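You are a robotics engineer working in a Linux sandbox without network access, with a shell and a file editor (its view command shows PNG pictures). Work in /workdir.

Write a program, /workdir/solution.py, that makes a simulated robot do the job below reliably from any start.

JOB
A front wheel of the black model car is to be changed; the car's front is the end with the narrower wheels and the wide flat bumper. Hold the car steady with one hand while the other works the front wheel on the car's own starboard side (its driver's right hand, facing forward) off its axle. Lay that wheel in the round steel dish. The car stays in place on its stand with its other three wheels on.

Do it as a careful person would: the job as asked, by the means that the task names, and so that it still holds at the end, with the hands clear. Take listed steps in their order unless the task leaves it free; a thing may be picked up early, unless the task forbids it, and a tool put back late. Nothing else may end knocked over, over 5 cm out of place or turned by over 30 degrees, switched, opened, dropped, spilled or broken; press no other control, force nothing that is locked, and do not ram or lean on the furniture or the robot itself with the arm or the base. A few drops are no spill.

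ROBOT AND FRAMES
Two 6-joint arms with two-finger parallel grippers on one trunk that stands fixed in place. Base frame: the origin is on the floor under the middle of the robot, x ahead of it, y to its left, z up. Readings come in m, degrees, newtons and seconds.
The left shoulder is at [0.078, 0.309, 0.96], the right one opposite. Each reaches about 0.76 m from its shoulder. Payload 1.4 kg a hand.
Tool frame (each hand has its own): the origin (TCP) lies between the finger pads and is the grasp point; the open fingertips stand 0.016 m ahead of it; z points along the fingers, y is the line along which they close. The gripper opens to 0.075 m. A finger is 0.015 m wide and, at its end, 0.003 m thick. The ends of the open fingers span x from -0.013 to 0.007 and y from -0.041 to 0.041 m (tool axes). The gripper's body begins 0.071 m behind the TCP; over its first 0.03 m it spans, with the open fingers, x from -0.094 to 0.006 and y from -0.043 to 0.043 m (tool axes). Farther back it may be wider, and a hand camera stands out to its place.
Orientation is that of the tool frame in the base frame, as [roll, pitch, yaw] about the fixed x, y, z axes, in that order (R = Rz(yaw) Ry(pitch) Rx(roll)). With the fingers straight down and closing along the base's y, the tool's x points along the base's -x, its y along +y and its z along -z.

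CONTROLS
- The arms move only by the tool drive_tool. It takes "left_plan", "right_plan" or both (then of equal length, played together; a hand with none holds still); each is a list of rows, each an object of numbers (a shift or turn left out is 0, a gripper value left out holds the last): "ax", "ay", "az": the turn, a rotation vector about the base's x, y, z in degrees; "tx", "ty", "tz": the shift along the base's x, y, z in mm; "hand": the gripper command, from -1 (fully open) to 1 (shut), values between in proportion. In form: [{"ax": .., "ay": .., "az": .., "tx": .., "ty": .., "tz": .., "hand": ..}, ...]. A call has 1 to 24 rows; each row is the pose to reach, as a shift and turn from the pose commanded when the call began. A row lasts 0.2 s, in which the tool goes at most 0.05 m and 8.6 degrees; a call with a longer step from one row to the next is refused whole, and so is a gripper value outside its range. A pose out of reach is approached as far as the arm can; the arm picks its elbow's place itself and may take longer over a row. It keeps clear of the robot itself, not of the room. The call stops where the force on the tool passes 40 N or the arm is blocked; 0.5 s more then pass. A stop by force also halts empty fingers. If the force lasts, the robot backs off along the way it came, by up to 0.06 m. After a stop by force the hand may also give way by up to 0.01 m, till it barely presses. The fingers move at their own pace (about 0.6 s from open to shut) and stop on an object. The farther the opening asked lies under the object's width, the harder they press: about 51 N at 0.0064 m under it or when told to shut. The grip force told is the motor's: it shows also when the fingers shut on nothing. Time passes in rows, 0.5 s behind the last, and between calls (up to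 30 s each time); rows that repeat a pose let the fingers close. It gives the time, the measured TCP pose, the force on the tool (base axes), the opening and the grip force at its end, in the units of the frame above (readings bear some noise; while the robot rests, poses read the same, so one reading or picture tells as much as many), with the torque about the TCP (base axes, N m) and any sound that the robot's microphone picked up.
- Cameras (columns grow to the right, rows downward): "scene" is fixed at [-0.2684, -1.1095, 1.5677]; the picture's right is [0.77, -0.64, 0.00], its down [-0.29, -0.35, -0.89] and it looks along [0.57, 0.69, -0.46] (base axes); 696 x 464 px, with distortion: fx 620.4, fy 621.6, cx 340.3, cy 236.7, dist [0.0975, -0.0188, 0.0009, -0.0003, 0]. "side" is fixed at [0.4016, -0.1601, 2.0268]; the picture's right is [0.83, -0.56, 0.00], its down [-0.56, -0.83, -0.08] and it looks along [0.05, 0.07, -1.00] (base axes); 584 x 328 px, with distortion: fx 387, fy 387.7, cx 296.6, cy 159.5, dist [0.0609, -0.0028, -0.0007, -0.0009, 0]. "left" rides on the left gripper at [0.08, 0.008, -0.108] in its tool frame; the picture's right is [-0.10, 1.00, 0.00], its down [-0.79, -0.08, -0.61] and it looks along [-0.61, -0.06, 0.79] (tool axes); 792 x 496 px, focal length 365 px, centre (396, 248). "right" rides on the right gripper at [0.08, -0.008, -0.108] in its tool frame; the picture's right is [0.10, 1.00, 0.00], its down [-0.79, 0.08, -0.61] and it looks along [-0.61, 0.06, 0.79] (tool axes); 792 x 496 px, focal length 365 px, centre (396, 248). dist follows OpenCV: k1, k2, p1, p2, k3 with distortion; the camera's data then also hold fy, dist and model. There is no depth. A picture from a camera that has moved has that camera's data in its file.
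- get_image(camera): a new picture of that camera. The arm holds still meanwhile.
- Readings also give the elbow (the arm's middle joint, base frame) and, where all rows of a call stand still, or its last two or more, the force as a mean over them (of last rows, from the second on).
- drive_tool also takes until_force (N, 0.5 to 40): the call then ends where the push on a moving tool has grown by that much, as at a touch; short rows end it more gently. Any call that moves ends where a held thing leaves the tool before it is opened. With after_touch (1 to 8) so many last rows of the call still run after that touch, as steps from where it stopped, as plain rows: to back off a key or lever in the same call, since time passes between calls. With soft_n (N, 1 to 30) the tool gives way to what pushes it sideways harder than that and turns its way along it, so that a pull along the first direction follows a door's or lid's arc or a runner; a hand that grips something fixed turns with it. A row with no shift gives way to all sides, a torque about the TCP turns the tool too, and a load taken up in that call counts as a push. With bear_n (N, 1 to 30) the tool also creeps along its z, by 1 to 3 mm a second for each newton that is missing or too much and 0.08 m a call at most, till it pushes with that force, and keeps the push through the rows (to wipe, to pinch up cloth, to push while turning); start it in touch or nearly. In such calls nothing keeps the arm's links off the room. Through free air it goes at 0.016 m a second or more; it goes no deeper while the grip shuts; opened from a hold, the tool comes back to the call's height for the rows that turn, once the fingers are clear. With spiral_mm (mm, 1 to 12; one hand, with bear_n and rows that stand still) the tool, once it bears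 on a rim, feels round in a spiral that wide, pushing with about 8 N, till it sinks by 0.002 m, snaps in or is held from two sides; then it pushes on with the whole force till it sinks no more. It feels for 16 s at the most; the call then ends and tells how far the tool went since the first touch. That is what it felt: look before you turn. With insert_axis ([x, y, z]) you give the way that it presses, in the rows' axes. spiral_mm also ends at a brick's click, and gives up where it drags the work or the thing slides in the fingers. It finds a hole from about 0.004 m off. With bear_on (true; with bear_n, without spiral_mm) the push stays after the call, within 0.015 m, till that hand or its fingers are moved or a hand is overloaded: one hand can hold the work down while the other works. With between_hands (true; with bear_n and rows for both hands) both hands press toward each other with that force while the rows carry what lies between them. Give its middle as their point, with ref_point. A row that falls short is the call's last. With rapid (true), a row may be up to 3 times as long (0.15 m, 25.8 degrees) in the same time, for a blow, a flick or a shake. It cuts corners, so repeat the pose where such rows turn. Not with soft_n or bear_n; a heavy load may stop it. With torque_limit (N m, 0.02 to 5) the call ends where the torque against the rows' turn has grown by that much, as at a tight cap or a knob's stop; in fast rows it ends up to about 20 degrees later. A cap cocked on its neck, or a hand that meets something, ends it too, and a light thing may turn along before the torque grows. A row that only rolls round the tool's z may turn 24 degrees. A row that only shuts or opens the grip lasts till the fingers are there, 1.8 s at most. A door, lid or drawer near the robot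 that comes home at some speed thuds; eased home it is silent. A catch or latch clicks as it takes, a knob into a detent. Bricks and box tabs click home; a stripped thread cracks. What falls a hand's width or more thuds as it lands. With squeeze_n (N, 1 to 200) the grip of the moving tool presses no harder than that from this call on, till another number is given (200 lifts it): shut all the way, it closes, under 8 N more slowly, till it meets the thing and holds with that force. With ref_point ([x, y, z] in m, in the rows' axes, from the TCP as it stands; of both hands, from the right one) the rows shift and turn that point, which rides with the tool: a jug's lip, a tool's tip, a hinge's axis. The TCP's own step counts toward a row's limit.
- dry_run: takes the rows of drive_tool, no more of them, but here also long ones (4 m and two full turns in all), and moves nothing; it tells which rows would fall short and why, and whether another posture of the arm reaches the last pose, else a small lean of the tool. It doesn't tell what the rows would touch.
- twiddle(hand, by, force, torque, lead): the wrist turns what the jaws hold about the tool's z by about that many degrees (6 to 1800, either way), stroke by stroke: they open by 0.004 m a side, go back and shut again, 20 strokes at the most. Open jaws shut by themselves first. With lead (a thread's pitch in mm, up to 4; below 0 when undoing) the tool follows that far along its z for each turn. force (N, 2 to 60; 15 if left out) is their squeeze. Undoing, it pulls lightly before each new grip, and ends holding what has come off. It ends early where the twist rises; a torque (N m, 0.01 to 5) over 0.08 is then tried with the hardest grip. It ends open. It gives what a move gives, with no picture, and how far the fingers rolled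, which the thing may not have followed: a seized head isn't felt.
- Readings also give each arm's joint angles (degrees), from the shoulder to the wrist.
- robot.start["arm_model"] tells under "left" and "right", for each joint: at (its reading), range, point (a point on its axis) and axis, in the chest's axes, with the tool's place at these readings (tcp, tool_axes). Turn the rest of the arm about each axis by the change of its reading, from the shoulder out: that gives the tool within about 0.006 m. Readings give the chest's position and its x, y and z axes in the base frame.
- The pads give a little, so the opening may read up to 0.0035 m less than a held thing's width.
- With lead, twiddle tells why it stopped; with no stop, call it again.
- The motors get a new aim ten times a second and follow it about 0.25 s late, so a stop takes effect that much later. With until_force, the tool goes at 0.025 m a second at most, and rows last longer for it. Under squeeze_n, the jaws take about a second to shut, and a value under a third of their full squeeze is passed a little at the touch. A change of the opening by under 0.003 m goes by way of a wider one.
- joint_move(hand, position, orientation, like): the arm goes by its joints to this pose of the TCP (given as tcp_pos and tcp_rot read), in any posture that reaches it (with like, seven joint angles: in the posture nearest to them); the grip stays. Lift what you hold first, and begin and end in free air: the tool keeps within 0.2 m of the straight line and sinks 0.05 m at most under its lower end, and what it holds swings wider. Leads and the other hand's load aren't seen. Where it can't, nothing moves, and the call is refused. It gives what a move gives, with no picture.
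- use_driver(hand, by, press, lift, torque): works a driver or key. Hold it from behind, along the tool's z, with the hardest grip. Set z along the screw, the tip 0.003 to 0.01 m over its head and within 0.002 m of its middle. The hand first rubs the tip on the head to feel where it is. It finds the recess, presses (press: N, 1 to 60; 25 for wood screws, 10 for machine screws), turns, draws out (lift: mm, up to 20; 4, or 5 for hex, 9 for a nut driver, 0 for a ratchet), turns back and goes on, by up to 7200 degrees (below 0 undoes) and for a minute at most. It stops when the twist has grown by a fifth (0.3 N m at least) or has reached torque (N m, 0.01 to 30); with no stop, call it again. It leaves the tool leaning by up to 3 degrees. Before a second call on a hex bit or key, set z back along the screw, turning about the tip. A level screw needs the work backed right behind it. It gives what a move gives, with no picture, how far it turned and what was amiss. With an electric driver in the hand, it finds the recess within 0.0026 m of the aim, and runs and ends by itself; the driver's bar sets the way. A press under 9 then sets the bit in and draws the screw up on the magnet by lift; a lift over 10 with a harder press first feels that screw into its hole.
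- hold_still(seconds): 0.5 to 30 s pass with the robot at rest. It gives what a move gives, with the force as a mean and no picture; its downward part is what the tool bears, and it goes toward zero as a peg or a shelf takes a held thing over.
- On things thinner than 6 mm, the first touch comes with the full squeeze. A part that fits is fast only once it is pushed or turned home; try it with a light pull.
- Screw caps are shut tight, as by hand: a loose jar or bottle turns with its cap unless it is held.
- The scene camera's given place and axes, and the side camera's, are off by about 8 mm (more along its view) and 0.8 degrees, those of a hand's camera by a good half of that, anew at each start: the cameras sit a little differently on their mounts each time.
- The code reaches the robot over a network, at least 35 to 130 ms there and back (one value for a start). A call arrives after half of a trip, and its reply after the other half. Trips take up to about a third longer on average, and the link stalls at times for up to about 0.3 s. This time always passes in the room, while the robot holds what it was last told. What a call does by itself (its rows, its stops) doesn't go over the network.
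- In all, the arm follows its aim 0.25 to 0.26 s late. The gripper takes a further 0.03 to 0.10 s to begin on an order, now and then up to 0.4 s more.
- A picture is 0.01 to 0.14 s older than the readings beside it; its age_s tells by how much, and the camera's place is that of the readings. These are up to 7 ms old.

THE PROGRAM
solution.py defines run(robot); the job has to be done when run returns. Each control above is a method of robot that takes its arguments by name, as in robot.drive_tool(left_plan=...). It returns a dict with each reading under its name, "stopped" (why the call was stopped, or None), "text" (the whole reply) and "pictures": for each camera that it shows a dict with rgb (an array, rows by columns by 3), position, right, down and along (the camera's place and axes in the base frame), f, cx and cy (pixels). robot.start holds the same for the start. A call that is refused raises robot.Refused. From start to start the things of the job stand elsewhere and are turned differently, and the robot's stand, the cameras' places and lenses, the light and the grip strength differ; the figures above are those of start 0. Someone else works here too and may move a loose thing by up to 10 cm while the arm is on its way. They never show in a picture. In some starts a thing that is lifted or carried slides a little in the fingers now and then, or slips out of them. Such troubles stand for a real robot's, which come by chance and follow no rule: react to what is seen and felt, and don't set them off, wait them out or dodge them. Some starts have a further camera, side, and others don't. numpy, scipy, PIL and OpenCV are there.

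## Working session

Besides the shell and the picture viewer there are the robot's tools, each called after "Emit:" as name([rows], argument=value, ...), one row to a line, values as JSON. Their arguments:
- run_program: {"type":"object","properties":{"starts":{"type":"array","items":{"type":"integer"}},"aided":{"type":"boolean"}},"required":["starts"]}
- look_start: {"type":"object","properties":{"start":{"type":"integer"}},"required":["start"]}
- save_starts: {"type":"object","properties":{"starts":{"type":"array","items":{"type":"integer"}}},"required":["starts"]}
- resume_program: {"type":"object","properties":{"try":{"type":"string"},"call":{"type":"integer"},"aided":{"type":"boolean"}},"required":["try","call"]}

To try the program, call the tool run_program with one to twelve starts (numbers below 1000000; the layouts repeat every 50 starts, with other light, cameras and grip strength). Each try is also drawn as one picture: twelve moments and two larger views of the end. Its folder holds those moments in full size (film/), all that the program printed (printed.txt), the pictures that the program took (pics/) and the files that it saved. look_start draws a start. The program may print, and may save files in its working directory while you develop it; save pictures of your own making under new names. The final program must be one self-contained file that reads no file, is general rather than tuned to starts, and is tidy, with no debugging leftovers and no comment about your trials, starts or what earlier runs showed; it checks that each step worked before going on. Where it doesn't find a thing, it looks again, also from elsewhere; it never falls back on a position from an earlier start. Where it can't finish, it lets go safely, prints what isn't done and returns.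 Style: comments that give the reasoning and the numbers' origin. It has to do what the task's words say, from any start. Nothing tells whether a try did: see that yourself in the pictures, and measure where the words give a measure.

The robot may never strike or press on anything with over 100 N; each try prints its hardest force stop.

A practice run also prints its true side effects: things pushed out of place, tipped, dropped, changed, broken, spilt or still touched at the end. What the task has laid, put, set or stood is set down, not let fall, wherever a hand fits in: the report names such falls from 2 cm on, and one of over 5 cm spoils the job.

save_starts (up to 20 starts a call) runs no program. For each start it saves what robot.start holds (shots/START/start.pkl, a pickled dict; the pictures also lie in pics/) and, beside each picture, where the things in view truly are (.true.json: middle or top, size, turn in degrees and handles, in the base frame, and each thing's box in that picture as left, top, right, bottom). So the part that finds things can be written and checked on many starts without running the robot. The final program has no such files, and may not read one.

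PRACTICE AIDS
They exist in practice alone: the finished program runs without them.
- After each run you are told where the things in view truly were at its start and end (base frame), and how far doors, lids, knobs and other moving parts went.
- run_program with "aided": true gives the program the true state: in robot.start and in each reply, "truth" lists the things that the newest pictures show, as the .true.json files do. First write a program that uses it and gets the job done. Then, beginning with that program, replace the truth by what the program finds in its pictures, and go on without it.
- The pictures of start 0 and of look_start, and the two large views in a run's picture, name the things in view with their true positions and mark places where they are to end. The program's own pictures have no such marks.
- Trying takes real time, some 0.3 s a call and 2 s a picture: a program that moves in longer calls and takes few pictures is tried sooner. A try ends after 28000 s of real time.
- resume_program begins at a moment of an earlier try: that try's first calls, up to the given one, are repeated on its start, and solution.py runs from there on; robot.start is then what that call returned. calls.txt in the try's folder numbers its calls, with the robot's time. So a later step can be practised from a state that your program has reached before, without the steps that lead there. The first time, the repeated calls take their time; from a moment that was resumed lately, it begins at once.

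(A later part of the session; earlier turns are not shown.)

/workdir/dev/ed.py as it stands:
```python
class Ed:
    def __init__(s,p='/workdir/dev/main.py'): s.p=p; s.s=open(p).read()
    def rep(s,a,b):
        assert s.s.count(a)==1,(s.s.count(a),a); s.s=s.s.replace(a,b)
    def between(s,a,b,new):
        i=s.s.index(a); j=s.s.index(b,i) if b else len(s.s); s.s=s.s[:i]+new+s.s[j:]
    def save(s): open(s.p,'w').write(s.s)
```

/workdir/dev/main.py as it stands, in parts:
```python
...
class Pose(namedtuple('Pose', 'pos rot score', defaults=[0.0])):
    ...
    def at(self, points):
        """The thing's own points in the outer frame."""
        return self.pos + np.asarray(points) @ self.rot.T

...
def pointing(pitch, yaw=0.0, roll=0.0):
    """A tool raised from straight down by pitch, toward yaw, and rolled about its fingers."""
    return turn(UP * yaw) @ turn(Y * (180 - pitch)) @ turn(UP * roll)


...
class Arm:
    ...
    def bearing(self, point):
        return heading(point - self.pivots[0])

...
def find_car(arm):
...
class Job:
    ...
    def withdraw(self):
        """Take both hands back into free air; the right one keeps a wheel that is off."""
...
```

Emit:
resume_program(try="020_start191", call=43)

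```text
start 191: the program ran to its end; ended at 101 s after 40 calls; force stops 0; side effects: wheel front right is still touched; picture: runs/033_start191/film.png
truly, at the start (base frame, m): model car middle [0.634, 0.019, 0.936], turned -90.0 degrees; right front axle middle [0.522, -0.098, 0.896], turned to -0.0 degrees (shut 0.0, open 360.0); steel parts dish middle [0.655, -0.466, 0.871], turned 108.0 degrees; right rear axle middle [0.508, 0.194, 0.901], turned to -0.0 degrees (shut 0.0, open 360.0); rear wheel middle [0.512, 0.194, 0.901], turned -86.0 degrees; right rear battery strap middle [0.543, 0.083, 0.896], turned -90.0 degrees; pack A connector middle [0.543, 0.034, 0.907], turned to -0.0 degrees (shut 0.0, open 40.0); spur gear middle [0.568, 0.151, 0.906], turned to 0.0 degrees (shut 0.0, open 360.0); battery pack middle [0.538, 0.048, 0.9], turned -87.0 degrees; pinion gear middle [0.573, 0.118, 0.91], turned to -0.0 degrees (shut 0.0, open 360.0); right battery plug middle [0.544, 0.01, 0.907], turned 3.0 degrees; front wheel middle [0.528, -0.097, 0.896], turned -86.0 degrees; red battery lead middle [0.544, -0.021, 0.908]; right front battery strap middle [0.549, -0.01, 0.895], turned -90.0 degrees; right steering knuckle middle [0.534, -0.097, 0.896], turned to 0.0 degrees (shut -14.0, open 14.0); black battery lead middle [0.55, -0.021, 0.909]
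truly, at the end (base frame, m): model car middle [0.636, 0.019, 0.936], turned -90.0 degrees; right front axle middle [0.524, -0.099, 0.896], turned to -2.6 degrees (shut 0.0, open 360.0); steel parts dish middle [0.655, -0.466, 0.871], turned 108.0 degrees; front wheel middle [0.524, -0.1, 0.895], turned -84.0 degrees; right steering knuckle middle [0.536, -0.098, 0.896], turned to 2.3 degrees (shut -14.0, open 14.0); car power switch middle [0.591, -0.014, 0.915], slid to 0.0 (shut 0.0, open 0.004); black battery lead middle [0.552, -0.022, 0.909]; red battery lead middle [0.546, -0.022, 0.907]; body clip middle [0.584, -0.147, 0.914], turned -65.0 degrees; right front battery strap middle [0.55, -0.011, 0.895], turned -90.0 degrees; right body post middle [0.588, -0.146, 0.909], turned to -0.0 degrees (shut -90.0, open 90.0); right battery plug middle [0.546, 0.009, 0.907], turned 4.0 degrees; pack A connector middle [0.544, 0.033, 0.907], turned to -0.0 degrees (shut 0.0, open 40.0); car stand middle [0.623, 0.018, 0.863], turned -90.0 degrees; battery pack middle [0.539, 0.047, 0.9], turned -86.0 degrees; left body post middle [0.679, -0.141, 0.909], turned to 0.0 degrees (shut -90.0, open 90.0)
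truly, parts that move: right front axle turns from 0 (shut) to 360 (open) degrees: -0 at the start, -2.8 to -0 on the way, -2.6 at the end; right rear axle turns from 0 (shut) to 360 (open) degrees: -0 at the start, -0 to -0 on the way, -0 at the end; pack A connector turns from 0 (shut) to 40 (open) degrees: -0 at the start, -0 to -0 on the way, -0 at the end; spur gear turns from 0 (shut) to 360 (open) degrees: 0 at the start, 0 to 0 on the way, 0 at the end; pinion gear turns from 0 (shut) to 360 (open) degrees: -0 at the start, -0 to -0 on the way, -0 at the end; right steering knuckle turns from -14 (shut) to 14 (open) degrees: 0 at the start, 0 to 2.8 on the way, 2.3 at the end; car power switch slides from 0 (shut) to 4 (open) mm: 0 at the start, 0 to 0 on the way, 0 at the end; right body post turns from -90 (shut) to 90 (open) degrees: -0 at the start, -0 to -0 on the way, -0 at the end
['arm_model']
0.068 0.028 38 touch [70.2 28.9 23.6] pitch 45 41.0 [0.0, -0.12, -0.08]
    [2.2 3.2] [70.3 28.9 21.6] [ 5.4 -3.5  4.9] [-3.5 -1.2  0.9]
    [5.2 2.5] [74.  31.2 18.9] [-5.3  3.5  9.9] [-3.  -1.  -0.5]
0.074 0.018 38 touch [73.3 16.8 23.2] pitch 47 41.0 [0.07, -0.09, -0.03]
    [2.3 3.4] [72.7 17.6 20. ] [-5.3  4.2  6.7] [-2.5 -1.1  0.4]
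    [5.3 3.3] [75.3 20.  18. ] [-12.9   7.9  12.9] [-1.4 -0.4 -1.1]
0.074 0.037 38 touch [74.1 36.2 23.4] pitch 44 40.0 [0.02, -0.02, 0.02]
    [2.2 3.1] [74.3 37.9 21.1] [-8.7  4.4  2.7] [-1.4 -0.6  0.8]
    [5.2 2.2] [76.2 39.  18.8] [-10.4   4.6   9.5] [-0.6 -0.4 -1. ]
0.08 0.036 38 touch [81.6 34.1 25. ] pitch 46 40.0 [0.05, -0.06, -0.01]
    [2.2 3.3] [84.  34.  21.5] [ 4.4 -3.9  6. ] [-2.  -0.6  0.9]
blocked [108.2  31.6  27.8]
0.081 0.028 38 touch [81.5 29.3 23.1] pitch 46 39.0 [0.02, -0.01, -0.03]
    [2.3 3.3] [78.5 28.  21.1] [-7.5  5.8  2.4] [-0.6 -0.4 -0.5]
    [5.2 2.9] [92.3 29.1 20. ] [-6.   3.2  5.3] [ 0.3 -0.2 -0.1]
0.074 0.028 38 touch [74.  25.5 22.3] pitch 46 40.0 [-0.01, 0.0, -0.04]
    [2.2 3.3] [74.1 26.7 20.4] [-1.1  1.1  4.7] [ 0.3 -0.3 -0.3]
    [5.2 2.8] [76.  28.9 19.1] [-2.  -1.3 12.3] [1.1 0.  0. ]
[75.9 28.9 18.9] [-2.5 -1.3 12.1] [527.1 -99.3 895. ] [6.5 1.7 0. ] 
[76.2 28.8 18.7] [-3.7  0.5 13.1] [ 520.3 -100.5  893.4] [ 4.5  0.4 -0.2] pop
```

```bash
cd /workdir; cp dev/main.py dev/main_v25.py; python - <<'EOF'
import sys; sys.path.insert(0,'dev')
from ed import Ed
e=Ed()
e.rep("DECK = np.array([0.096, 0.025, 0.016])  # bare plate, well clear of the switch and the leads","""# The ledge along the near edge of the top deck, well clear of the switch and the leads.
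DECK = np.array([0.070, 0.029, 0.017])""")
e.rep("rot = pointing(24, arm.bearing(car.at(DECK)), 53)","rot = pointing(32, arm.bearing(car.at(DECK)), 38)")
e.rep("level @ [4.5, -1.5, -15]","level @ [8.5, -3, -15]")
e.rep("    job.withdraw()\n    find_car(job.left)\n","    job.withdraw()\n")
e.save()
EOF
cat dev/main.py dev/harness.py > solution.py
```

```text
(no output)
```

Emit:
run_program(starts=[241,54,65,56,125,72], aided=true)

```text
start 241: the program ran to its end; ended at 95 s after 70 calls; force stops 0; side effects: none; picture: runs/034_start241/film.png
truly, at the start (base frame, m): model car middle [0.634, 0.019, 0.936], turned -90.0 degrees; right front axle middle [0.522, -0.098, 0.896], turned to -0.0 degrees (shut 0.0, open 360.0); steel parts dish middle [0.655, -0.466, 0.871], turned 108.0 degrees; front wheel middle [0.528, -0.097, 0.896], turned -86.0 degrees; right steering knuckle middle [0.534, -0.097, 0.896], turned to 0.0 degrees (shut -14.0, open 14.0); red battery lead middle [0.544, -0.021, 0.908]; black battery lead middle [0.55, -0.021, 0.909]; right battery plug middle [0.544, 0.01, 0.907], turned 3.0 degrees; right front battery strap middle [0.549, -0.01, 0.895], turned -90.0 degrees; pack A connector middle [0.543, 0.034, 0.907], turned to -0.0 degrees (shut 0.0, open 40.0); pliers middle [0.546, -0.227, 0.857], turned -153.0 degrees; battery pack middle [0.538, 0.048, 0.9], turned -87.0 degrees; right body post middle [0.585, -0.145, 0.909], turned to -0.0 degrees (shut -90.0, open 90.0); pliers handle middle [0.539, -0.258, 0.858], turned to 0.0 degrees (shut 0.0, open 32.0); right rear battery strap middle [0.543, 0.083, 0.896], turned -90.0 degrees; right rear axle middle [0.508, 0.194, 0.901], turned to -0.0 degrees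 (shut 0.0, open 360.0)
truly, at the end (base frame, m): model car middle [0.639, 0.018, 0.936], turned -88.0 degrees; right front axle middle [0.531, -0.103, 0.896], turned to 0.2 degrees (shut 0.0, open 360.0); steel parts dish middle [0.655, -0.466, 0.871], turned 109.0 degrees; black battery lead middle [0.556, -0.026, 0.909]; right battery plug middle [0.549, 0.005, 0.907], turned 6.0 degrees; red battery lead middle [0.55, -0.026, 0.908]; car power switch middle [0.595, -0.016, 0.915], slid to 0.0 (shut 0.0, open 0.004); pack A connector middle [0.546, 0.03, 0.907], turned to -0.0 degrees (shut 0.0, open 40.0); right front battery strap middle [0.554, -0.015, 0.895], turned -88.0 degrees; battery pack middle [0.541, 0.043, 0.9], turned -84.0 degrees; cooling fan middle [0.626, 0.034, 0.916], turned to -0.0 degrees (shut 0.0, open 360.0); right rear battery strap middle [0.545, 0.078, 0.896], turned -88.0 degrees; right steering knuckle middle [0.542, -0.102, 0.896], turned to 0.7 degrees (shut -14.0, open 14.0); pinion gear middle [0.574, 0.114, 0.91], turned to 1.4 degrees (shut 0.0, open 360.0); body clip middle [0.591, -0.149, 0.914], turned -63.0 degrees; right body post middle [0.596, -0.148, 0.909], turned to 0.0 degrees (shut -90.0, open 90.0)
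truly, parts that move: right front axle turns from 0 (shut) to 360 (open) degrees: -0 at the start, -0 to 0.2 on the way, 0.2 at the end; right steering knuckle turns from -14 (shut) to 14 (open) degrees: 0 at the start, 0 to 0.7 on the way, 0.7 at the end; pack A connector turns from 0 (shut) to 40 (open) degrees: -0 at the start, -0 to -0 on the way, -0 at the end; right body post turns from -90 (shut) to 90 (open) degrees: -0 at the start, -0 to -0 on the way, 0 at the end; pliers handle turns from 0 (shut) to 32 (open) degrees: 0 at the start, 0 to 0 on the way, 0 at the end; right rear axle turns from 0 (shut) to 360 (open) degrees: -0 at the start, -0 to -0 on the way, -0 at the end; spur gear turns from 0 (shut) to 360 (open) degrees: 0 at the start, -0.5 to 0 on the way, -0.5 at the end; pinion gear turns from 0 (shut) to 360 (open) degrees: -0 at the start, -0 to 1.4 on the way, 1.4 at the end
Done

start 54: the program ran to its end; ended at 91 s after 65 calls; force stops 0; side effects: none; picture: runs/034_start54/film.png
truly, at the start (base frame, m): model car middle [0.634, 0.069, 0.936], turned -90.0 degrees; right front axle middle [0.522, -0.047, 0.896], turned to -0.0 degrees (shut 0.0, open 360.0); steel parts dish middle [0.66, -0.378, 0.871], turned 14.0 degrees; right rear axle middle [0.508, 0.244, 0.901], turned to -0.0 degrees (shut 0.0, open 360.0); rear wheel middle [0.512, 0.244, 0.901], turned -86.0 degrees; right rear battery strap middle [0.543, 0.133, 0.896], turned -90.0 degrees; pack A connector middle [0.543, 0.084, 0.907], turned to -0.0 degrees (shut 0.0, open 40.0); right battery plug middle [0.544, 0.06, 0.907], turned 4.0 degrees; battery pack middle [0.538, 0.098, 0.9], turned -86.0 degrees; red battery lead middle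 [0.544, 0.029, 0.908]; right front battery strap middle [0.549, 0.04, 0.895], turned -90.0 degrees; black battery lead middle [0.55, 0.029, 0.909]; pinion gear middle [0.573, 0.168, 0.91], turned to -0.0 degrees (shut 0.0, open 360.0); spur gear middle [0.568, 0.201, 0.906], turned to 0.0 degrees (shut 0.0, open 360.0); front wheel middle [0.528, -0.047, 0.896], turned -86.0 degrees; right steering knuckle middle [0.534, -0.047, 0.896], turned to 0.0 degrees (shut -14.0, open 14.0)
truly, at the end (base frame, m): model car middle [0.635, 0.069, 0.936], turned -90.0 degrees; right front axle middle [0.524, -0.049, 0.896], turned to -0.2 degrees (shut 0.0, open 360.0); steel parts dish middle [0.66, -0.377, 0.871], turned 15.0 degrees; black battery lead middle [0.551, 0.028, 0.909]; red battery lead middle [0.545, 0.028, 0.908]; right battery plug middle [0.545, 0.058, 0.907], turned 4.0 degrees; car power switch middle [0.591, 0.036, 0.915], slid to 0.0 (shut 0.0, open 0.004); right front battery strap middle [0.55, 0.039, 0.895], turned -90.0 degrees; pack A connector middle [0.544, 0.083, 0.907], turned to -0.0 degrees (shut 0.0, open 40.0); right steering knuckle middle [0.535, -0.048, 0.896], turned to -0.2 degrees (shut -14.0, open 14.0); battery pack middle [0.539, 0.097, 0.9], turned -86.0 degrees; cooling fan middle [0.623, 0.085, 0.916], turned to 0.0 degrees (shut 0.0, open 360.0); right rear battery strap middle [0.543, 0.131, 0.896], turned -90.0 degrees; body clip middle [0.583, -0.097, 0.914], turned -65.0 degrees; right body post middle [0.587, -0.096, 0.909], turned to 0.0 degrees (shut -90.0, open 90.0); pinion gear middle [0.574, 0.167, 0.91], turned to -0.9 degrees (shut 0.0, open 360.0)
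truly, parts that move: right front axle turns from 0 (shut) to 360 (open) degrees: -0 at the start, -0.2 to -0 on the way, -0.2 at the end; right rear axle turns from 0 (shut) to 360 (open) degrees: -0 at the start, -0 to -0 on the way, -0 at the end; pack A connector turns from 0 (shut) to 40 (open) degrees: -0 at the start, -0 to -0 on the way, -0 at the end; pinion gear turns from 0 (shut) to 360 (open) degrees: -0 at the start, -0.9 to -0 on the way, -0.9 at the end; spur gear turns from 0 (shut) to 360 (open) degrees: 0 at the start, 0 to 0 on the way, 0 at the end; right steering knuckle turns from -14 (shut) to 14 (open) degrees: 0 at the start, -0.2 to 0.1 on the way, -0.2 at the end; pliers handle turns from 0 (shut) to 32 (open) degrees: 0 at the start, 0 to 0 on the way, 0 at the end; right body post turns from -90 (shut) to 90 (open) degrees: -0 at the start, -0 to -0 on the way, 0 at the end
Done

start 65: the program ran to its end; ended at 97 s after 66 calls; force stops 0; side effects: none; picture: runs/034_start65/film.png
truly, at the start (base frame, m): model car middle [0.634, 0.119, 0.936], turned -90.0 degrees; right front axle middle [0.522, 0.003, 0.896], turned to -0.0 degrees (shut 0.0, open 360.0); steel parts dish middle [0.633, -0.382, 0.871], turned -142.0 degrees; right rear axle middle [0.508, 0.294, 0.901], turned to -0.0 degrees (shut 0.0, open 360.0); pack A connector middle [0.543, 0.134, 0.907], turned to -0.0 degrees (shut 0.0, open 40.0); right rear battery strap middle [0.543, 0.183, 0.896], turned -90.0 degrees; rear wheel middle [0.512, 0.294, 0.901], turned -86.0 degrees; right battery plug middle [0.544, 0.11, 0.907], turned 4.0 degrees; battery pack middle [0.538, 0.148, 0.9], turned -86.0 degrees; red battery lead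 middle [0.544, 0.079, 0.908]; right front battery strap middle [0.549, 0.09, 0.895], turned -90.0 degrees; black battery lead middle [0.55, 0.079, 0.909]; pinion gear middle [0.573, 0.218, 0.91], turned to -0.0 degrees (shut 0.0, open 360.0); spur gear middle [0.568, 0.251, 0.906], turned to 0.0 degrees (shut 0.0, open 360.0); front wheel middle [0.528, 0.003, 0.896], turned -86.0 degrees; pliers middle [0.546, -0.127, 0.857], turned -153.0 degrees
truly, at the end (base frame, m): model car middle [0.636, 0.119, 0.936], turned -89.0 degrees; right front axle middle [0.525, 0.001, 0.896], turned to -0.2 degrees (shut 0.0, open 360.0); steel parts dish middle [0.633, -0.382, 0.871], turned -142.0 degrees; black battery lead middle [0.552, 0.077, 0.909]; red battery lead middle [0.546, 0.077, 0.908]; car power switch middle [0.592, 0.085, 0.915], slid to 0.0 (shut 0.0, open 0.004); right battery plug middle [0.546, 0.108, 0.907], turned 4.0 degrees; right front battery strap middle [0.55, 0.088, 0.895], turned -89.0 degrees; pack A connector middle [0.544, 0.133, 0.907], turned to -0.0 degrees (shut 0.0, open 40.0); right steering knuckle middle [0.536, 0.001, 0.896], turned to -0.2 degrees (shut -14.0, open 14.0); body clip middle [0.584, -0.048, 0.914], turned -65.0 degrees; cooling fan middle [0.623, 0.135, 0.916], turned to -0.0 degrees (shut 0.0, open 360.0); battery pack middle [0.539, 0.146, 0.9], turned -86.0 degrees; right body post middle [0.589, -0.046, 0.909], turned to -0.0 degrees (shut -90.0, open 90.0); right rear battery strap middle [0.544, 0.181, 0.896], turned -89.0 degrees; body clip middle [0.677, -0.037, 0.914], turned -144.0 degrees
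truly, parts that move: right front axle turns from 0 (shut) to 360 (open) degrees: -0 at the start, -0.2 to -0 on the way, -0.2 at the end; right rear axle turns from 0 (shut) to 360 (open) degrees: -0 at the start, -0 to -0 on the way, -0 at the end; pack A connector turns from 0 (shut) to 40 (open) degrees: -0 at the start, -0 to -0 on the way, -0 at the end; pinion gear turns from 0 (shut) to 360 (open) degrees: -0 at the start, -1.2 to -0 on the way, -1.2 at the end; spur gear turns from 0 (shut) to 360 (open) degrees: 0 at the start, 0 to 0 on the way, 0 at the end; right steering knuckle turns from -14 (shut) to 14 (open) degrees: 0 at the start, -0.2 to 0 on the way, -0.2 at the end; pliers handle turns from 0 (shut) to 32 (open) degrees: 0 at the start, 0 to 0 on the way, 0 at the end; car power switch slides from 0 (shut) to 4 (open) mm: 0 at the start, 0 to 0 on the way, 0 at the end
Done

start 56: the program ran to its end; ended at 95 s after 68 calls; force stops 0; side effects: none; picture: runs/034_start56/film.png
truly, at the start (base frame, m): model car middle [0.534, 0.019, 0.936], turned -90.0 degrees; right front axle middle [0.422, -0.097, 0.896], turned to -0.0 degrees (shut 0.0, open 360.0); steel parts dish middle [0.529, -0.547, 0.871], turned 26.0 degrees; front wheel middle [0.428, -0.097, 0.896], turned -86.0 degrees; pliers middle [0.446, -0.227, 0.857], turned -153.0 degrees; body clip middle [0.481, -0.146, 0.914], turned -65.0 degrees; right body post middle [0.485, -0.145, 0.909], turned to -0.0 degrees (shut -90.0, open 90.0); pliers handle middle [0.439, -0.258, 0.858], turned to 0.0 degrees (shut 0.0, open 32.0); red battery lead middle [0.444, -0.021, 0.908]; right front battery strap middle [0.449, -0.01, 0.895], turned -90.0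 degrees; pack A connector middle [0.443, 0.034, 0.907], turned to -0.0 degrees (shut 0.0, open 40.0); battery pack middle [0.438, 0.048, 0.9], turned -87.0 degrees; rear wheel middle [0.412, 0.194, 0.901], turned -86.0 degrees; body clip middle [0.574, -0.137, 0.914], turned -144.0 degrees; left body post middle [0.576, -0.141, 0.909], turned to -0.0 degrees (shut -90.0, open 90.0); right rear battery strap middle [0.443, 0.083, 0.896], turned -90.0 degrees
truly, at the end (base frame, m): model car middle [0.536, 0.019, 0.936], turned -90.0 degrees; right front axle middle [0.424, -0.099, 0.896], turned to 0.2 degrees (shut 0.0, open 360.0); steel parts dish middle [0.529, -0.547, 0.871], turned 26.0 degrees; car power switch middle [0.491, -0.014, 0.915], slid to 0.0 (shut 0.0, open 0.004); black battery lead middle [0.452, -0.023, 0.909]; red battery lead middle [0.446, -0.023, 0.907]; right battery plug middle [0.446, 0.008, 0.907], turned 4.0 degrees; right front battery strap middle [0.45, -0.012, 0.895], turned -90.0 degrees; pack A connector middle [0.444, 0.033, 0.907], turned to -0.0 degrees (shut 0.0, open 40.0); right steering knuckle middle [0.436, -0.098, 0.896], turned to -0.0 degrees (shut -14.0, open 14.0); battery pack middle [0.439, 0.047, 0.9], turned -86.0 degrees; body clip middle [0.484, -0.147, 0.914], turned -65.0 degrees; right body post middle [0.488, -0.146, 0.909], turned to -0.0 degrees (shut -90.0, open 90.0); right rear battery strap middle [0.444, 0.081, 0.896], turned -90.0 degrees; body clip middle [0.577, -0.137, 0.914], turned -144.0 degrees; pinion gear middle [0.474, 0.117, 0.91], turned to 0.9 degrees (shut 0.0, open 360.0)
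truly, parts that move: right front axle turns from 0 (shut) to 360 (open) degrees: -0 at the start, -0 to 0.2 on the way, 0.2 at the end; right body post turns from -90 (shut) to 90 (open) degrees: -0 at the start, -0 to -0 on the way, -0 at the end; pliers handle turns from 0 (shut) to 32 (open) degrees: 0 at the start, 0 to 0 on the way, 0 at the end; pack A connector turns from 0 (shut) to 40 (open) degrees: -0 at the start, -0 to -0 on the way, -0 at the end; left body post turns from -90 (shut) to 90 (open) degrees: -0 at the start, -0 to -0 on the way, -0 at the end; spur gear turns from 0 (shut) to 360 (open) degrees: 0 at the start, 0 to 0 on the way, 0 at the end; pinion gear turns from 0 (shut) to 360 (open) degrees: -0 at the start, -0 to 0.9 on the way, 0.9 at the end; cooling fan turns from 0 (shut) to 360 (open) degrees: 0 at the start, 0 to 0 on the way, 0 at the end
Done

start 125: the program ran to its end; ended at 88 s after 64 calls; force stops 0; side effects: none; picture: runs/034_start125/film.png
truly, at the start (base frame, m): model car middle [0.534, 0.119, 0.936], turned -90.0 degrees; right front axle middle [0.422, 0.003, 0.896], turned to -0.0 degrees (shut 0.0, open 360.0); steel parts dish middle [0.474, -0.369, 0.871], turned 14.0 degrees; right rear battery strap middle [0.443, 0.183, 0.896], turned -90.0 degrees; pack A connector middle [0.443, 0.134, 0.907], turned to -0.0 degrees (shut 0.0, open 40.0); rear wheel middle [0.412, 0.294, 0.901], turned -86.0 degrees; right battery plug middle [0.444, 0.11, 0.907], turned 3.0 degrees; battery pack middle [0.438, 0.148, 0.9], turned -87.0 degrees; front wheel middle [0.428, 0.003, 0.896], turned -86.0 degrees; red battery lead middle [0.444, 0.079, 0.908]; pinion gear middle [0.473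, 0.218, 0.91], turned to -0.0 degrees (shut 0.0, open 360.0); right front battery strap middle [0.449, 0.09, 0.895], turned -90.0 degrees; spur gear middle [0.468, 0.251, 0.906], turned to 0.0 degrees (shut 0.0, open 360.0); pliers middle [0.446, -0.127, 0.857], turned -153.0 degrees; body clip middle [0.481, -0.046, 0.914], turned -65.0 degrees; right body post middle [0.485, -0.045, 0.909], turned to -0.0 degrees (shut -90.0, open 90.0)
truly, at the end (base frame, m): model car middle [0.536, 0.118, 0.936], turned -89.0 degrees; right front axle middle [0.424, 0.001, 0.896], turned to -0.5 degrees (shut 0.0, open 360.0); steel parts dish middle [0.474, -0.369, 0.871], turned 14.0 degrees; car power switch middle [0.491, 0.086, 0.915], slid to 0.0 (shut 0.0, open 0.004); black battery lead middle [0.452, 0.077, 0.909]; red battery lead middle [0.446, 0.077, 0.907]; right battery plug middle [0.446, 0.108, 0.907], turned 4.0 degrees; right front battery strap middle [0.45, 0.088, 0.895], turned -89.0 degrees; pack A connector middle [0.444, 0.133, 0.907], turned to -0.0 degrees (shut 0.0, open 40.0); cooling fan middle [0.523, 0.135, 0.916], turned to 0.0 degrees (shut 0.0, open 360.0); right steering knuckle middle [0.436, 0.002, 0.896], turned to -0.6 degrees (shut -14.0, open 14.0); battery pack middle [0.439, 0.146, 0.9], turned -86.0 degrees; body clip middle [0.484, -0.047, 0.914], turned -65.0 degrees; right body post middle [0.488, -0.046, 0.909], turned to 0.0 degrees (shut -90.0, open 90.0); right rear battery strap middle [0.444, 0.181, 0.896], turned -89.0 degrees; pinion gear middle [0.474, 0.217, 0.91], turned to -2.8 degrees (shut 0.0, open 360.0)
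truly, parts that move: right front axle turns from 0 (shut) to 360 (open) degrees: -0 at the start, -0.5 to 0.1 on the way, -0.5 at the end; pack A connector turns from 0 (shut) to 40 (open) degrees: -0 at the start, -0 to -0 on the way, -0 at the end; pinion gear turns from 0 (shut) to 360 (open) degrees: -0 at the start, -2.8 to -0 on the way, -2.8 at the end; spur gear turns from 0 (shut) to 360 (open) degrees: 0 at the start, 0 to 0 on the way, 0 at the end; right body post turns from -90 (shut) to 90 (open) degrees: -0 at the start, -0 to -0 on the way, 0 at the end; pliers handle turns from 0 (shut) to 32 (open) degrees: 0 at the start, 0 to 0 on the way, 0 at the end; cooling fan turns from 0 (shut) to 360 (open) degrees: 0 at the start, 0 to 0 on the way, 0 at the end; car power switch slides from 0 (shut) to 4 (open) mm: 0 at the start, 0 to 0 on the way, 0 at the end
Done

start 72: the program ran to its end; ended at 88 s after 64 calls; force stops 0; side effects: none; picture: runs/034_start72/film.png
truly, at the start (base frame, m): model car middle [0.584, 0.019, 0.936], turned -90.0 degrees; right front axle middle [0.472, -0.097, 0.896], turned to -0.0 degrees (shut 0.0, open 360.0); steel parts dish middle [0.553, -0.465, 0.871], turned -29.0 degrees; front wheel middle [0.478, -0.097, 0.896], turned -86.0 degrees; right rear axle middle [0.458, 0.194, 0.901], turned to -0.0 degrees (shut 0.0, open 360.0); pliers middle [0.496, -0.227, 0.857], turned -153.0 degrees; body clip middle [0.531, -0.146, 0.914], turned -65.0 degrees; rear wheel middle [0.462, 0.194, 0.901], turned -86.0 degrees; right body post middle [0.535, -0.145, 0.909], turned to -0.0 degrees (shut -90.0, open 90.0); red battery lead middle [0.494, -0.021, 0.908]; right rear battery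 strap middle [0.493, 0.083, 0.896], turned -90.0 degrees; pack A connector middle [0.493, 0.034, 0.907], turned to -0.0 degrees (shut 0.0, open 40.0); pliers handle middle [0.489, -0.258, 0.858], turned to 0.0 degrees (shut 0.0, open 32.0); right front battery strap middle [0.499, -0.01, 0.895], turned -90.0 degrees; battery pack middle [0.488, 0.048, 0.9], turned -87.0 degrees; pinion gear middle [0.523, 0.118, 0.91], turned to -0.0 degrees (shut 0.0, open 360.0)
truly, at the end (base frame, m): model car middle [0.585, 0.019, 0.936], turned -90.0 degrees; right front axle middle [0.473, -0.099, 0.896], turned to 0.1 degrees (shut 0.0, open 360.0); steel parts dish middle [0.553, -0.465, 0.871], turned -29.0 degrees; car power switch middle [0.541, -0.014, 0.915], slid to 0.0 (shut 0.0, open 0.004); black battery lead middle [0.501, -0.022, 0.909]; red battery lead middle [0.495, -0.022, 0.908]; right battery plug middle [0.495, 0.008, 0.907], turned 4.0 degrees; right front battery strap middle [0.5, -0.011, 0.895], turned -90.0 degrees; pack A connector middle [0.493, 0.033, 0.907], turned to -0.0 degrees (shut 0.0, open 40.0); cooling fan middle [0.573, 0.035, 0.916], turned to 0.0 degrees (shut 0.0, open 360.0); battery pack middle [0.489, 0.047, 0.9], turned -86.0 degrees; right steering knuckle middle [0.485, -0.098, 0.896], turned to -0.3 degrees (shut -14.0, open 14.0); right rear battery strap middle [0.493, 0.081, 0.896], turned -90.0 degrees; pinion gear middle [0.524, 0.117, 0.91], turned to 0.3 degrees (shut 0.0, open 360.0); body clip middle [0.533, -0.147, 0.914], turned -65.0 degrees; right body post middle [0.537, -0.146, 0.909], turned to 0.0 degrees (shut -90.0, open 90.0)
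truly, parts that move: right front axle turns from 0 (shut) to 360 (open) degrees: -0 at the start, -0 to 0.1 on the way, 0.1 at the end; right rear axle turns from 0 (shut) to 360 (open) degrees: -0 at the start, -0 to -0 on the way, -0 at the end; right body post turns from -90 (shut) to 90 (open) degrees: -0 at the start, -0 to -0 on the way, 0 at the end; pack A connector turns from 0 (shut) to 40 (open) degrees: -0 at the start, -0 to -0 on the way, -0 at the end; pliers handle turns from 0 (shut) to 32 (open) degrees: 0 at the start, 0 to 0 on the way, 0 at the end; pinion gear turns from 0 (shut) to 360 (open) degrees: -0 at the start, -0 to 0.3 on the way, 0.3 at the end; spur gear turns from 0 (shut) to 360 (open) degrees: 0 at the start, 0 to 0 on the way, 0 at the end; cooling fan turns from 0 (shut) to 360 (open) degrees: 0 at the start, 0 to 0 on the way, 0 at the end
Done
```

```bash
cd /workdir; for r in runs/034_*; do echo $r; grep -E " l (touch_deck/press|press_deck)|pull_wheel|press_deck CHASSIS" $r/notes.txt | head -11 | cut -c1-190 | sed 's/w0.0[0-9]*//; s/touch_deck.//; s/press_deck.//; s/pull_wheel.nudge d.-5, 0, 0. ->//'; done
```

```text
runs/034_start125
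38.7 l press d[-17, 9, -27] -> [0.4951, 0.0305, 0.9294] F[1.0, -1.5, 10.7]  q[35, 33, 0, 78, 37, 92, -34] 
    #9 CHASSIS [ 0.4332 -0.0032  0.8981] 0.45 d[1. 1. 1.] r[-0.4  1.7  2. ]
46.2 l press d[16, 0, -25] -> [0.4964, 0.0304, 0.9277] F[-11.3, 5.5, 16.2]  q[35, 33, 0, 78, 36, 93, -34] 
    #13 CHASSIS [ 0.4347 -0.0033  0.8961] 0.46 d[ 1. -0. -2.] r[0.  1.7 2.1]
47.8 r  [0.4146, 0.0073, 0.9137] F[1.5, 0.1, 0.5]  q[53, 20, 0, 135, -47, 133, 37] 
48.6 r  [0.4142, 0.0076, 0.9138] F[8.0, 2.9, -0.3]  q[53, 20, 0, 135, -47, 134, 37] 
49.3 r  [0.4058, 0.0072, 0.9124] F[3.0, 3.5, -0.1]  q[54, 19, 0, 136, -47, 135, 38] pop
runs/034_start241
39.9 l press d[-20, 12, -45] -> [0.5925, -0.0617, 0.9162] F[-6.4, 5.7, 5.4]  q[37, 60, 0, 38, 37, 92, -36] 
    #9 CHASSIS [ 0.5411 -0.11    0.8888] 0.32 d[10. -8. -2.] r[-1.6  4.6  4.6]
52.0 l press d[4, 17, -39] -> [0.5951, -0.0593, 0.9146] F[-12.2, 6.4, 14.1]  q[37, 60, 0, 39, 36, 93, -36] 
    #13 CHASSIS [ 0.5409 -0.1042  0.8907] 0.34 d[-0.  6.  2.] r[-2.4  5.1  4.5]
53.6 r  [0.5255, -0.0994, 0.8937] F[6.2, 2.1, 0.2]  q[26, 27, 0, 132, -56, 105, 28] 
54.3 r  [0.5201, -0.0999, 0.8926] F[2.7, 0.3, 0.1]  q[26, 26, 0, 134, -57, 105, 28] pop
runs/034_start54
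39.1 l press d[-19, 10, -39] -> [0.5942, -0.0137, 0.9213] F[4.2, -2.3, 8.2]  q[33, 58, 0, 39, 44, 91, -36] 
    #9 CHASSIS [ 0.5303 -0.0458  0.8924] 0.47 d[-1.  3.  2.] r[2.9 4.8 1.4]
46.4 l press d[7, 8, -36] -> [0.5964, -0.0115, 0.9191] F[-10.6, 6.0, 14.7]  q[33, 59, 0, 37, 45, 92, -36] 
    #13 CHASSIS [ 0.5324 -0.0436  0.8896] 0.49 d[ 2.  2. -3.] r[3.8 4.7 1.9]
48.1 r  [0.5148, -0.0433, 0.9099] F[4.8, 1.0, 0.5]  q[35, 27, 0, 127, -49, 116, 30] 
48.8 r  [0.5144, -0.043, 0.9101] F[10.4, 4.4, 0.2]  q[35, 27, 0, 127, -49, 116, 31] 
49.6 r  [0.5065, -0.0441, 0.9086] F[4.3, 2.2, -0.4]  q[36, 26, 0, 129, -51, 117, 31] pop
runs/034_start56
40.2 l press d[-15, 11, -32] -> [0.4904, -0.0705, 0.9298] F[3.2, -3.6, 12.1]  q[44, 48, 0, 53, 46, 93, -34] 
    #9 CHASSIS [ 0.4288 -0.1069  0.8985] 0.37 d[ 0.  3. -1.] r[-2.3  0.7  4. ]
50.1 l press d[19, 10, -34] -> [0.4928, -0.0695, 0.9277] F[-11.4, 5.2, 15.6]  q[44, 48, 0, 53, 46, 93, -34] 
    #13 CHASSIS [ 0.4318 -0.1066  0.895 ] 0.38 d[ 3.  0. -4.] r[-1.6  0.4  4.6]
51.8 r  [0.4236, -0.0975, 0.8998] F[4.7, 0.1, 0.4]  q[37, 13, 0, 153, -62, 118, 31] 
52.6 r  [0.4234, -0.0976, 0.9001] F[11.0, 1.9, -0.2]  q[37, 13, 0, 153, -62, 118, 31] 
53.5 r  [0.412, -0.0984, 0.8978] F[1.9, 0.2, -0.1]  q[38, 12, 0, 155, -62, 119, 31] pop
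runs/034_start65
40.2 l press d[-19, 8, -35] -> [0.5944, 0.0379, 0.9255] F[0.2, 0.1, 7.8]  q[29, 54, 0, 44, 47, 91, -37] 
    #9 CHASSIS [0.5328 0.001  0.8949] 0.46 d[-0. -3.  1.] r[-0.6  1.6  1.1]
48.9 l press d[10, 0, -34] -> [0.5953, 0.0377, 0.9235] F[-11.2, 3.7, 14.7]  q[29, 54, 0, 44, 47, 91, -37] 
    #13 CHASSIS [ 0.541  -0.0037  0.8865] 0.45 d[ 8. -5. -8.] r[0.3 0.3 0.9]
50.6 r  [0.5281, 0.0011, 0.8937] F[7.1, 4.8, 0.1]  q[40, 35, 0, 116, -46, 121, 32] 
51.5 r  [0.5277, 0.0012, 0.8937] F[10.1, 5.2, 0.0]  q[40, 35, 0, 116, -46, 121, 32] 
52.3 r  [0.5199, 0.0002, 0.8921] F[7.5, 4.8, -0.8]  q[40, 34, 0, 118, -48, 122, 33] pop
runs/034_start72
37.6 l press d[-18, 12, -41] -> [0.5426, -0.0832, 0.9461] F[-0.9, 1.1, 6.7]  q[42, 51, 0, 48, 37, 92, -35] 
    #9 CHASSIS [ 0.4784 -0.1204  0.9062] 0.44 d[-5. -2. -2.] r[ 1.8 -4.3  2. ]
44.9 l press d[7, 13, -38] -> [0.5448, -0.0807, 0.9432] F[-4.5, 0.5, 16.8]  q[41, 52, 0, 48, 37, 93, -35] 
    #13 CHASSIS [ 0.4826 -0.1188  0.9007] 0.46 d[ 4.  2. -6.] r[ 3.3 -5.3  3.2]
46.4 r  [0.4786, -0.0992, 0.8899] F[3.7, 2.0, 0.4]  q[32, 22, 0, 142, -60, 117, 31] 
47.2 r  [0.4782, -0.099, 0.8901] F[10.7, 2.9, -0.4]  q[32, 22, 0, 142, -60, 117, 31] 
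47.9 r  [0.4692, -0.1001, 0.8886] F[2.5, 0.0, 0.5]  q[33, 22, 0, 144, -60, 117, 31] pop
```

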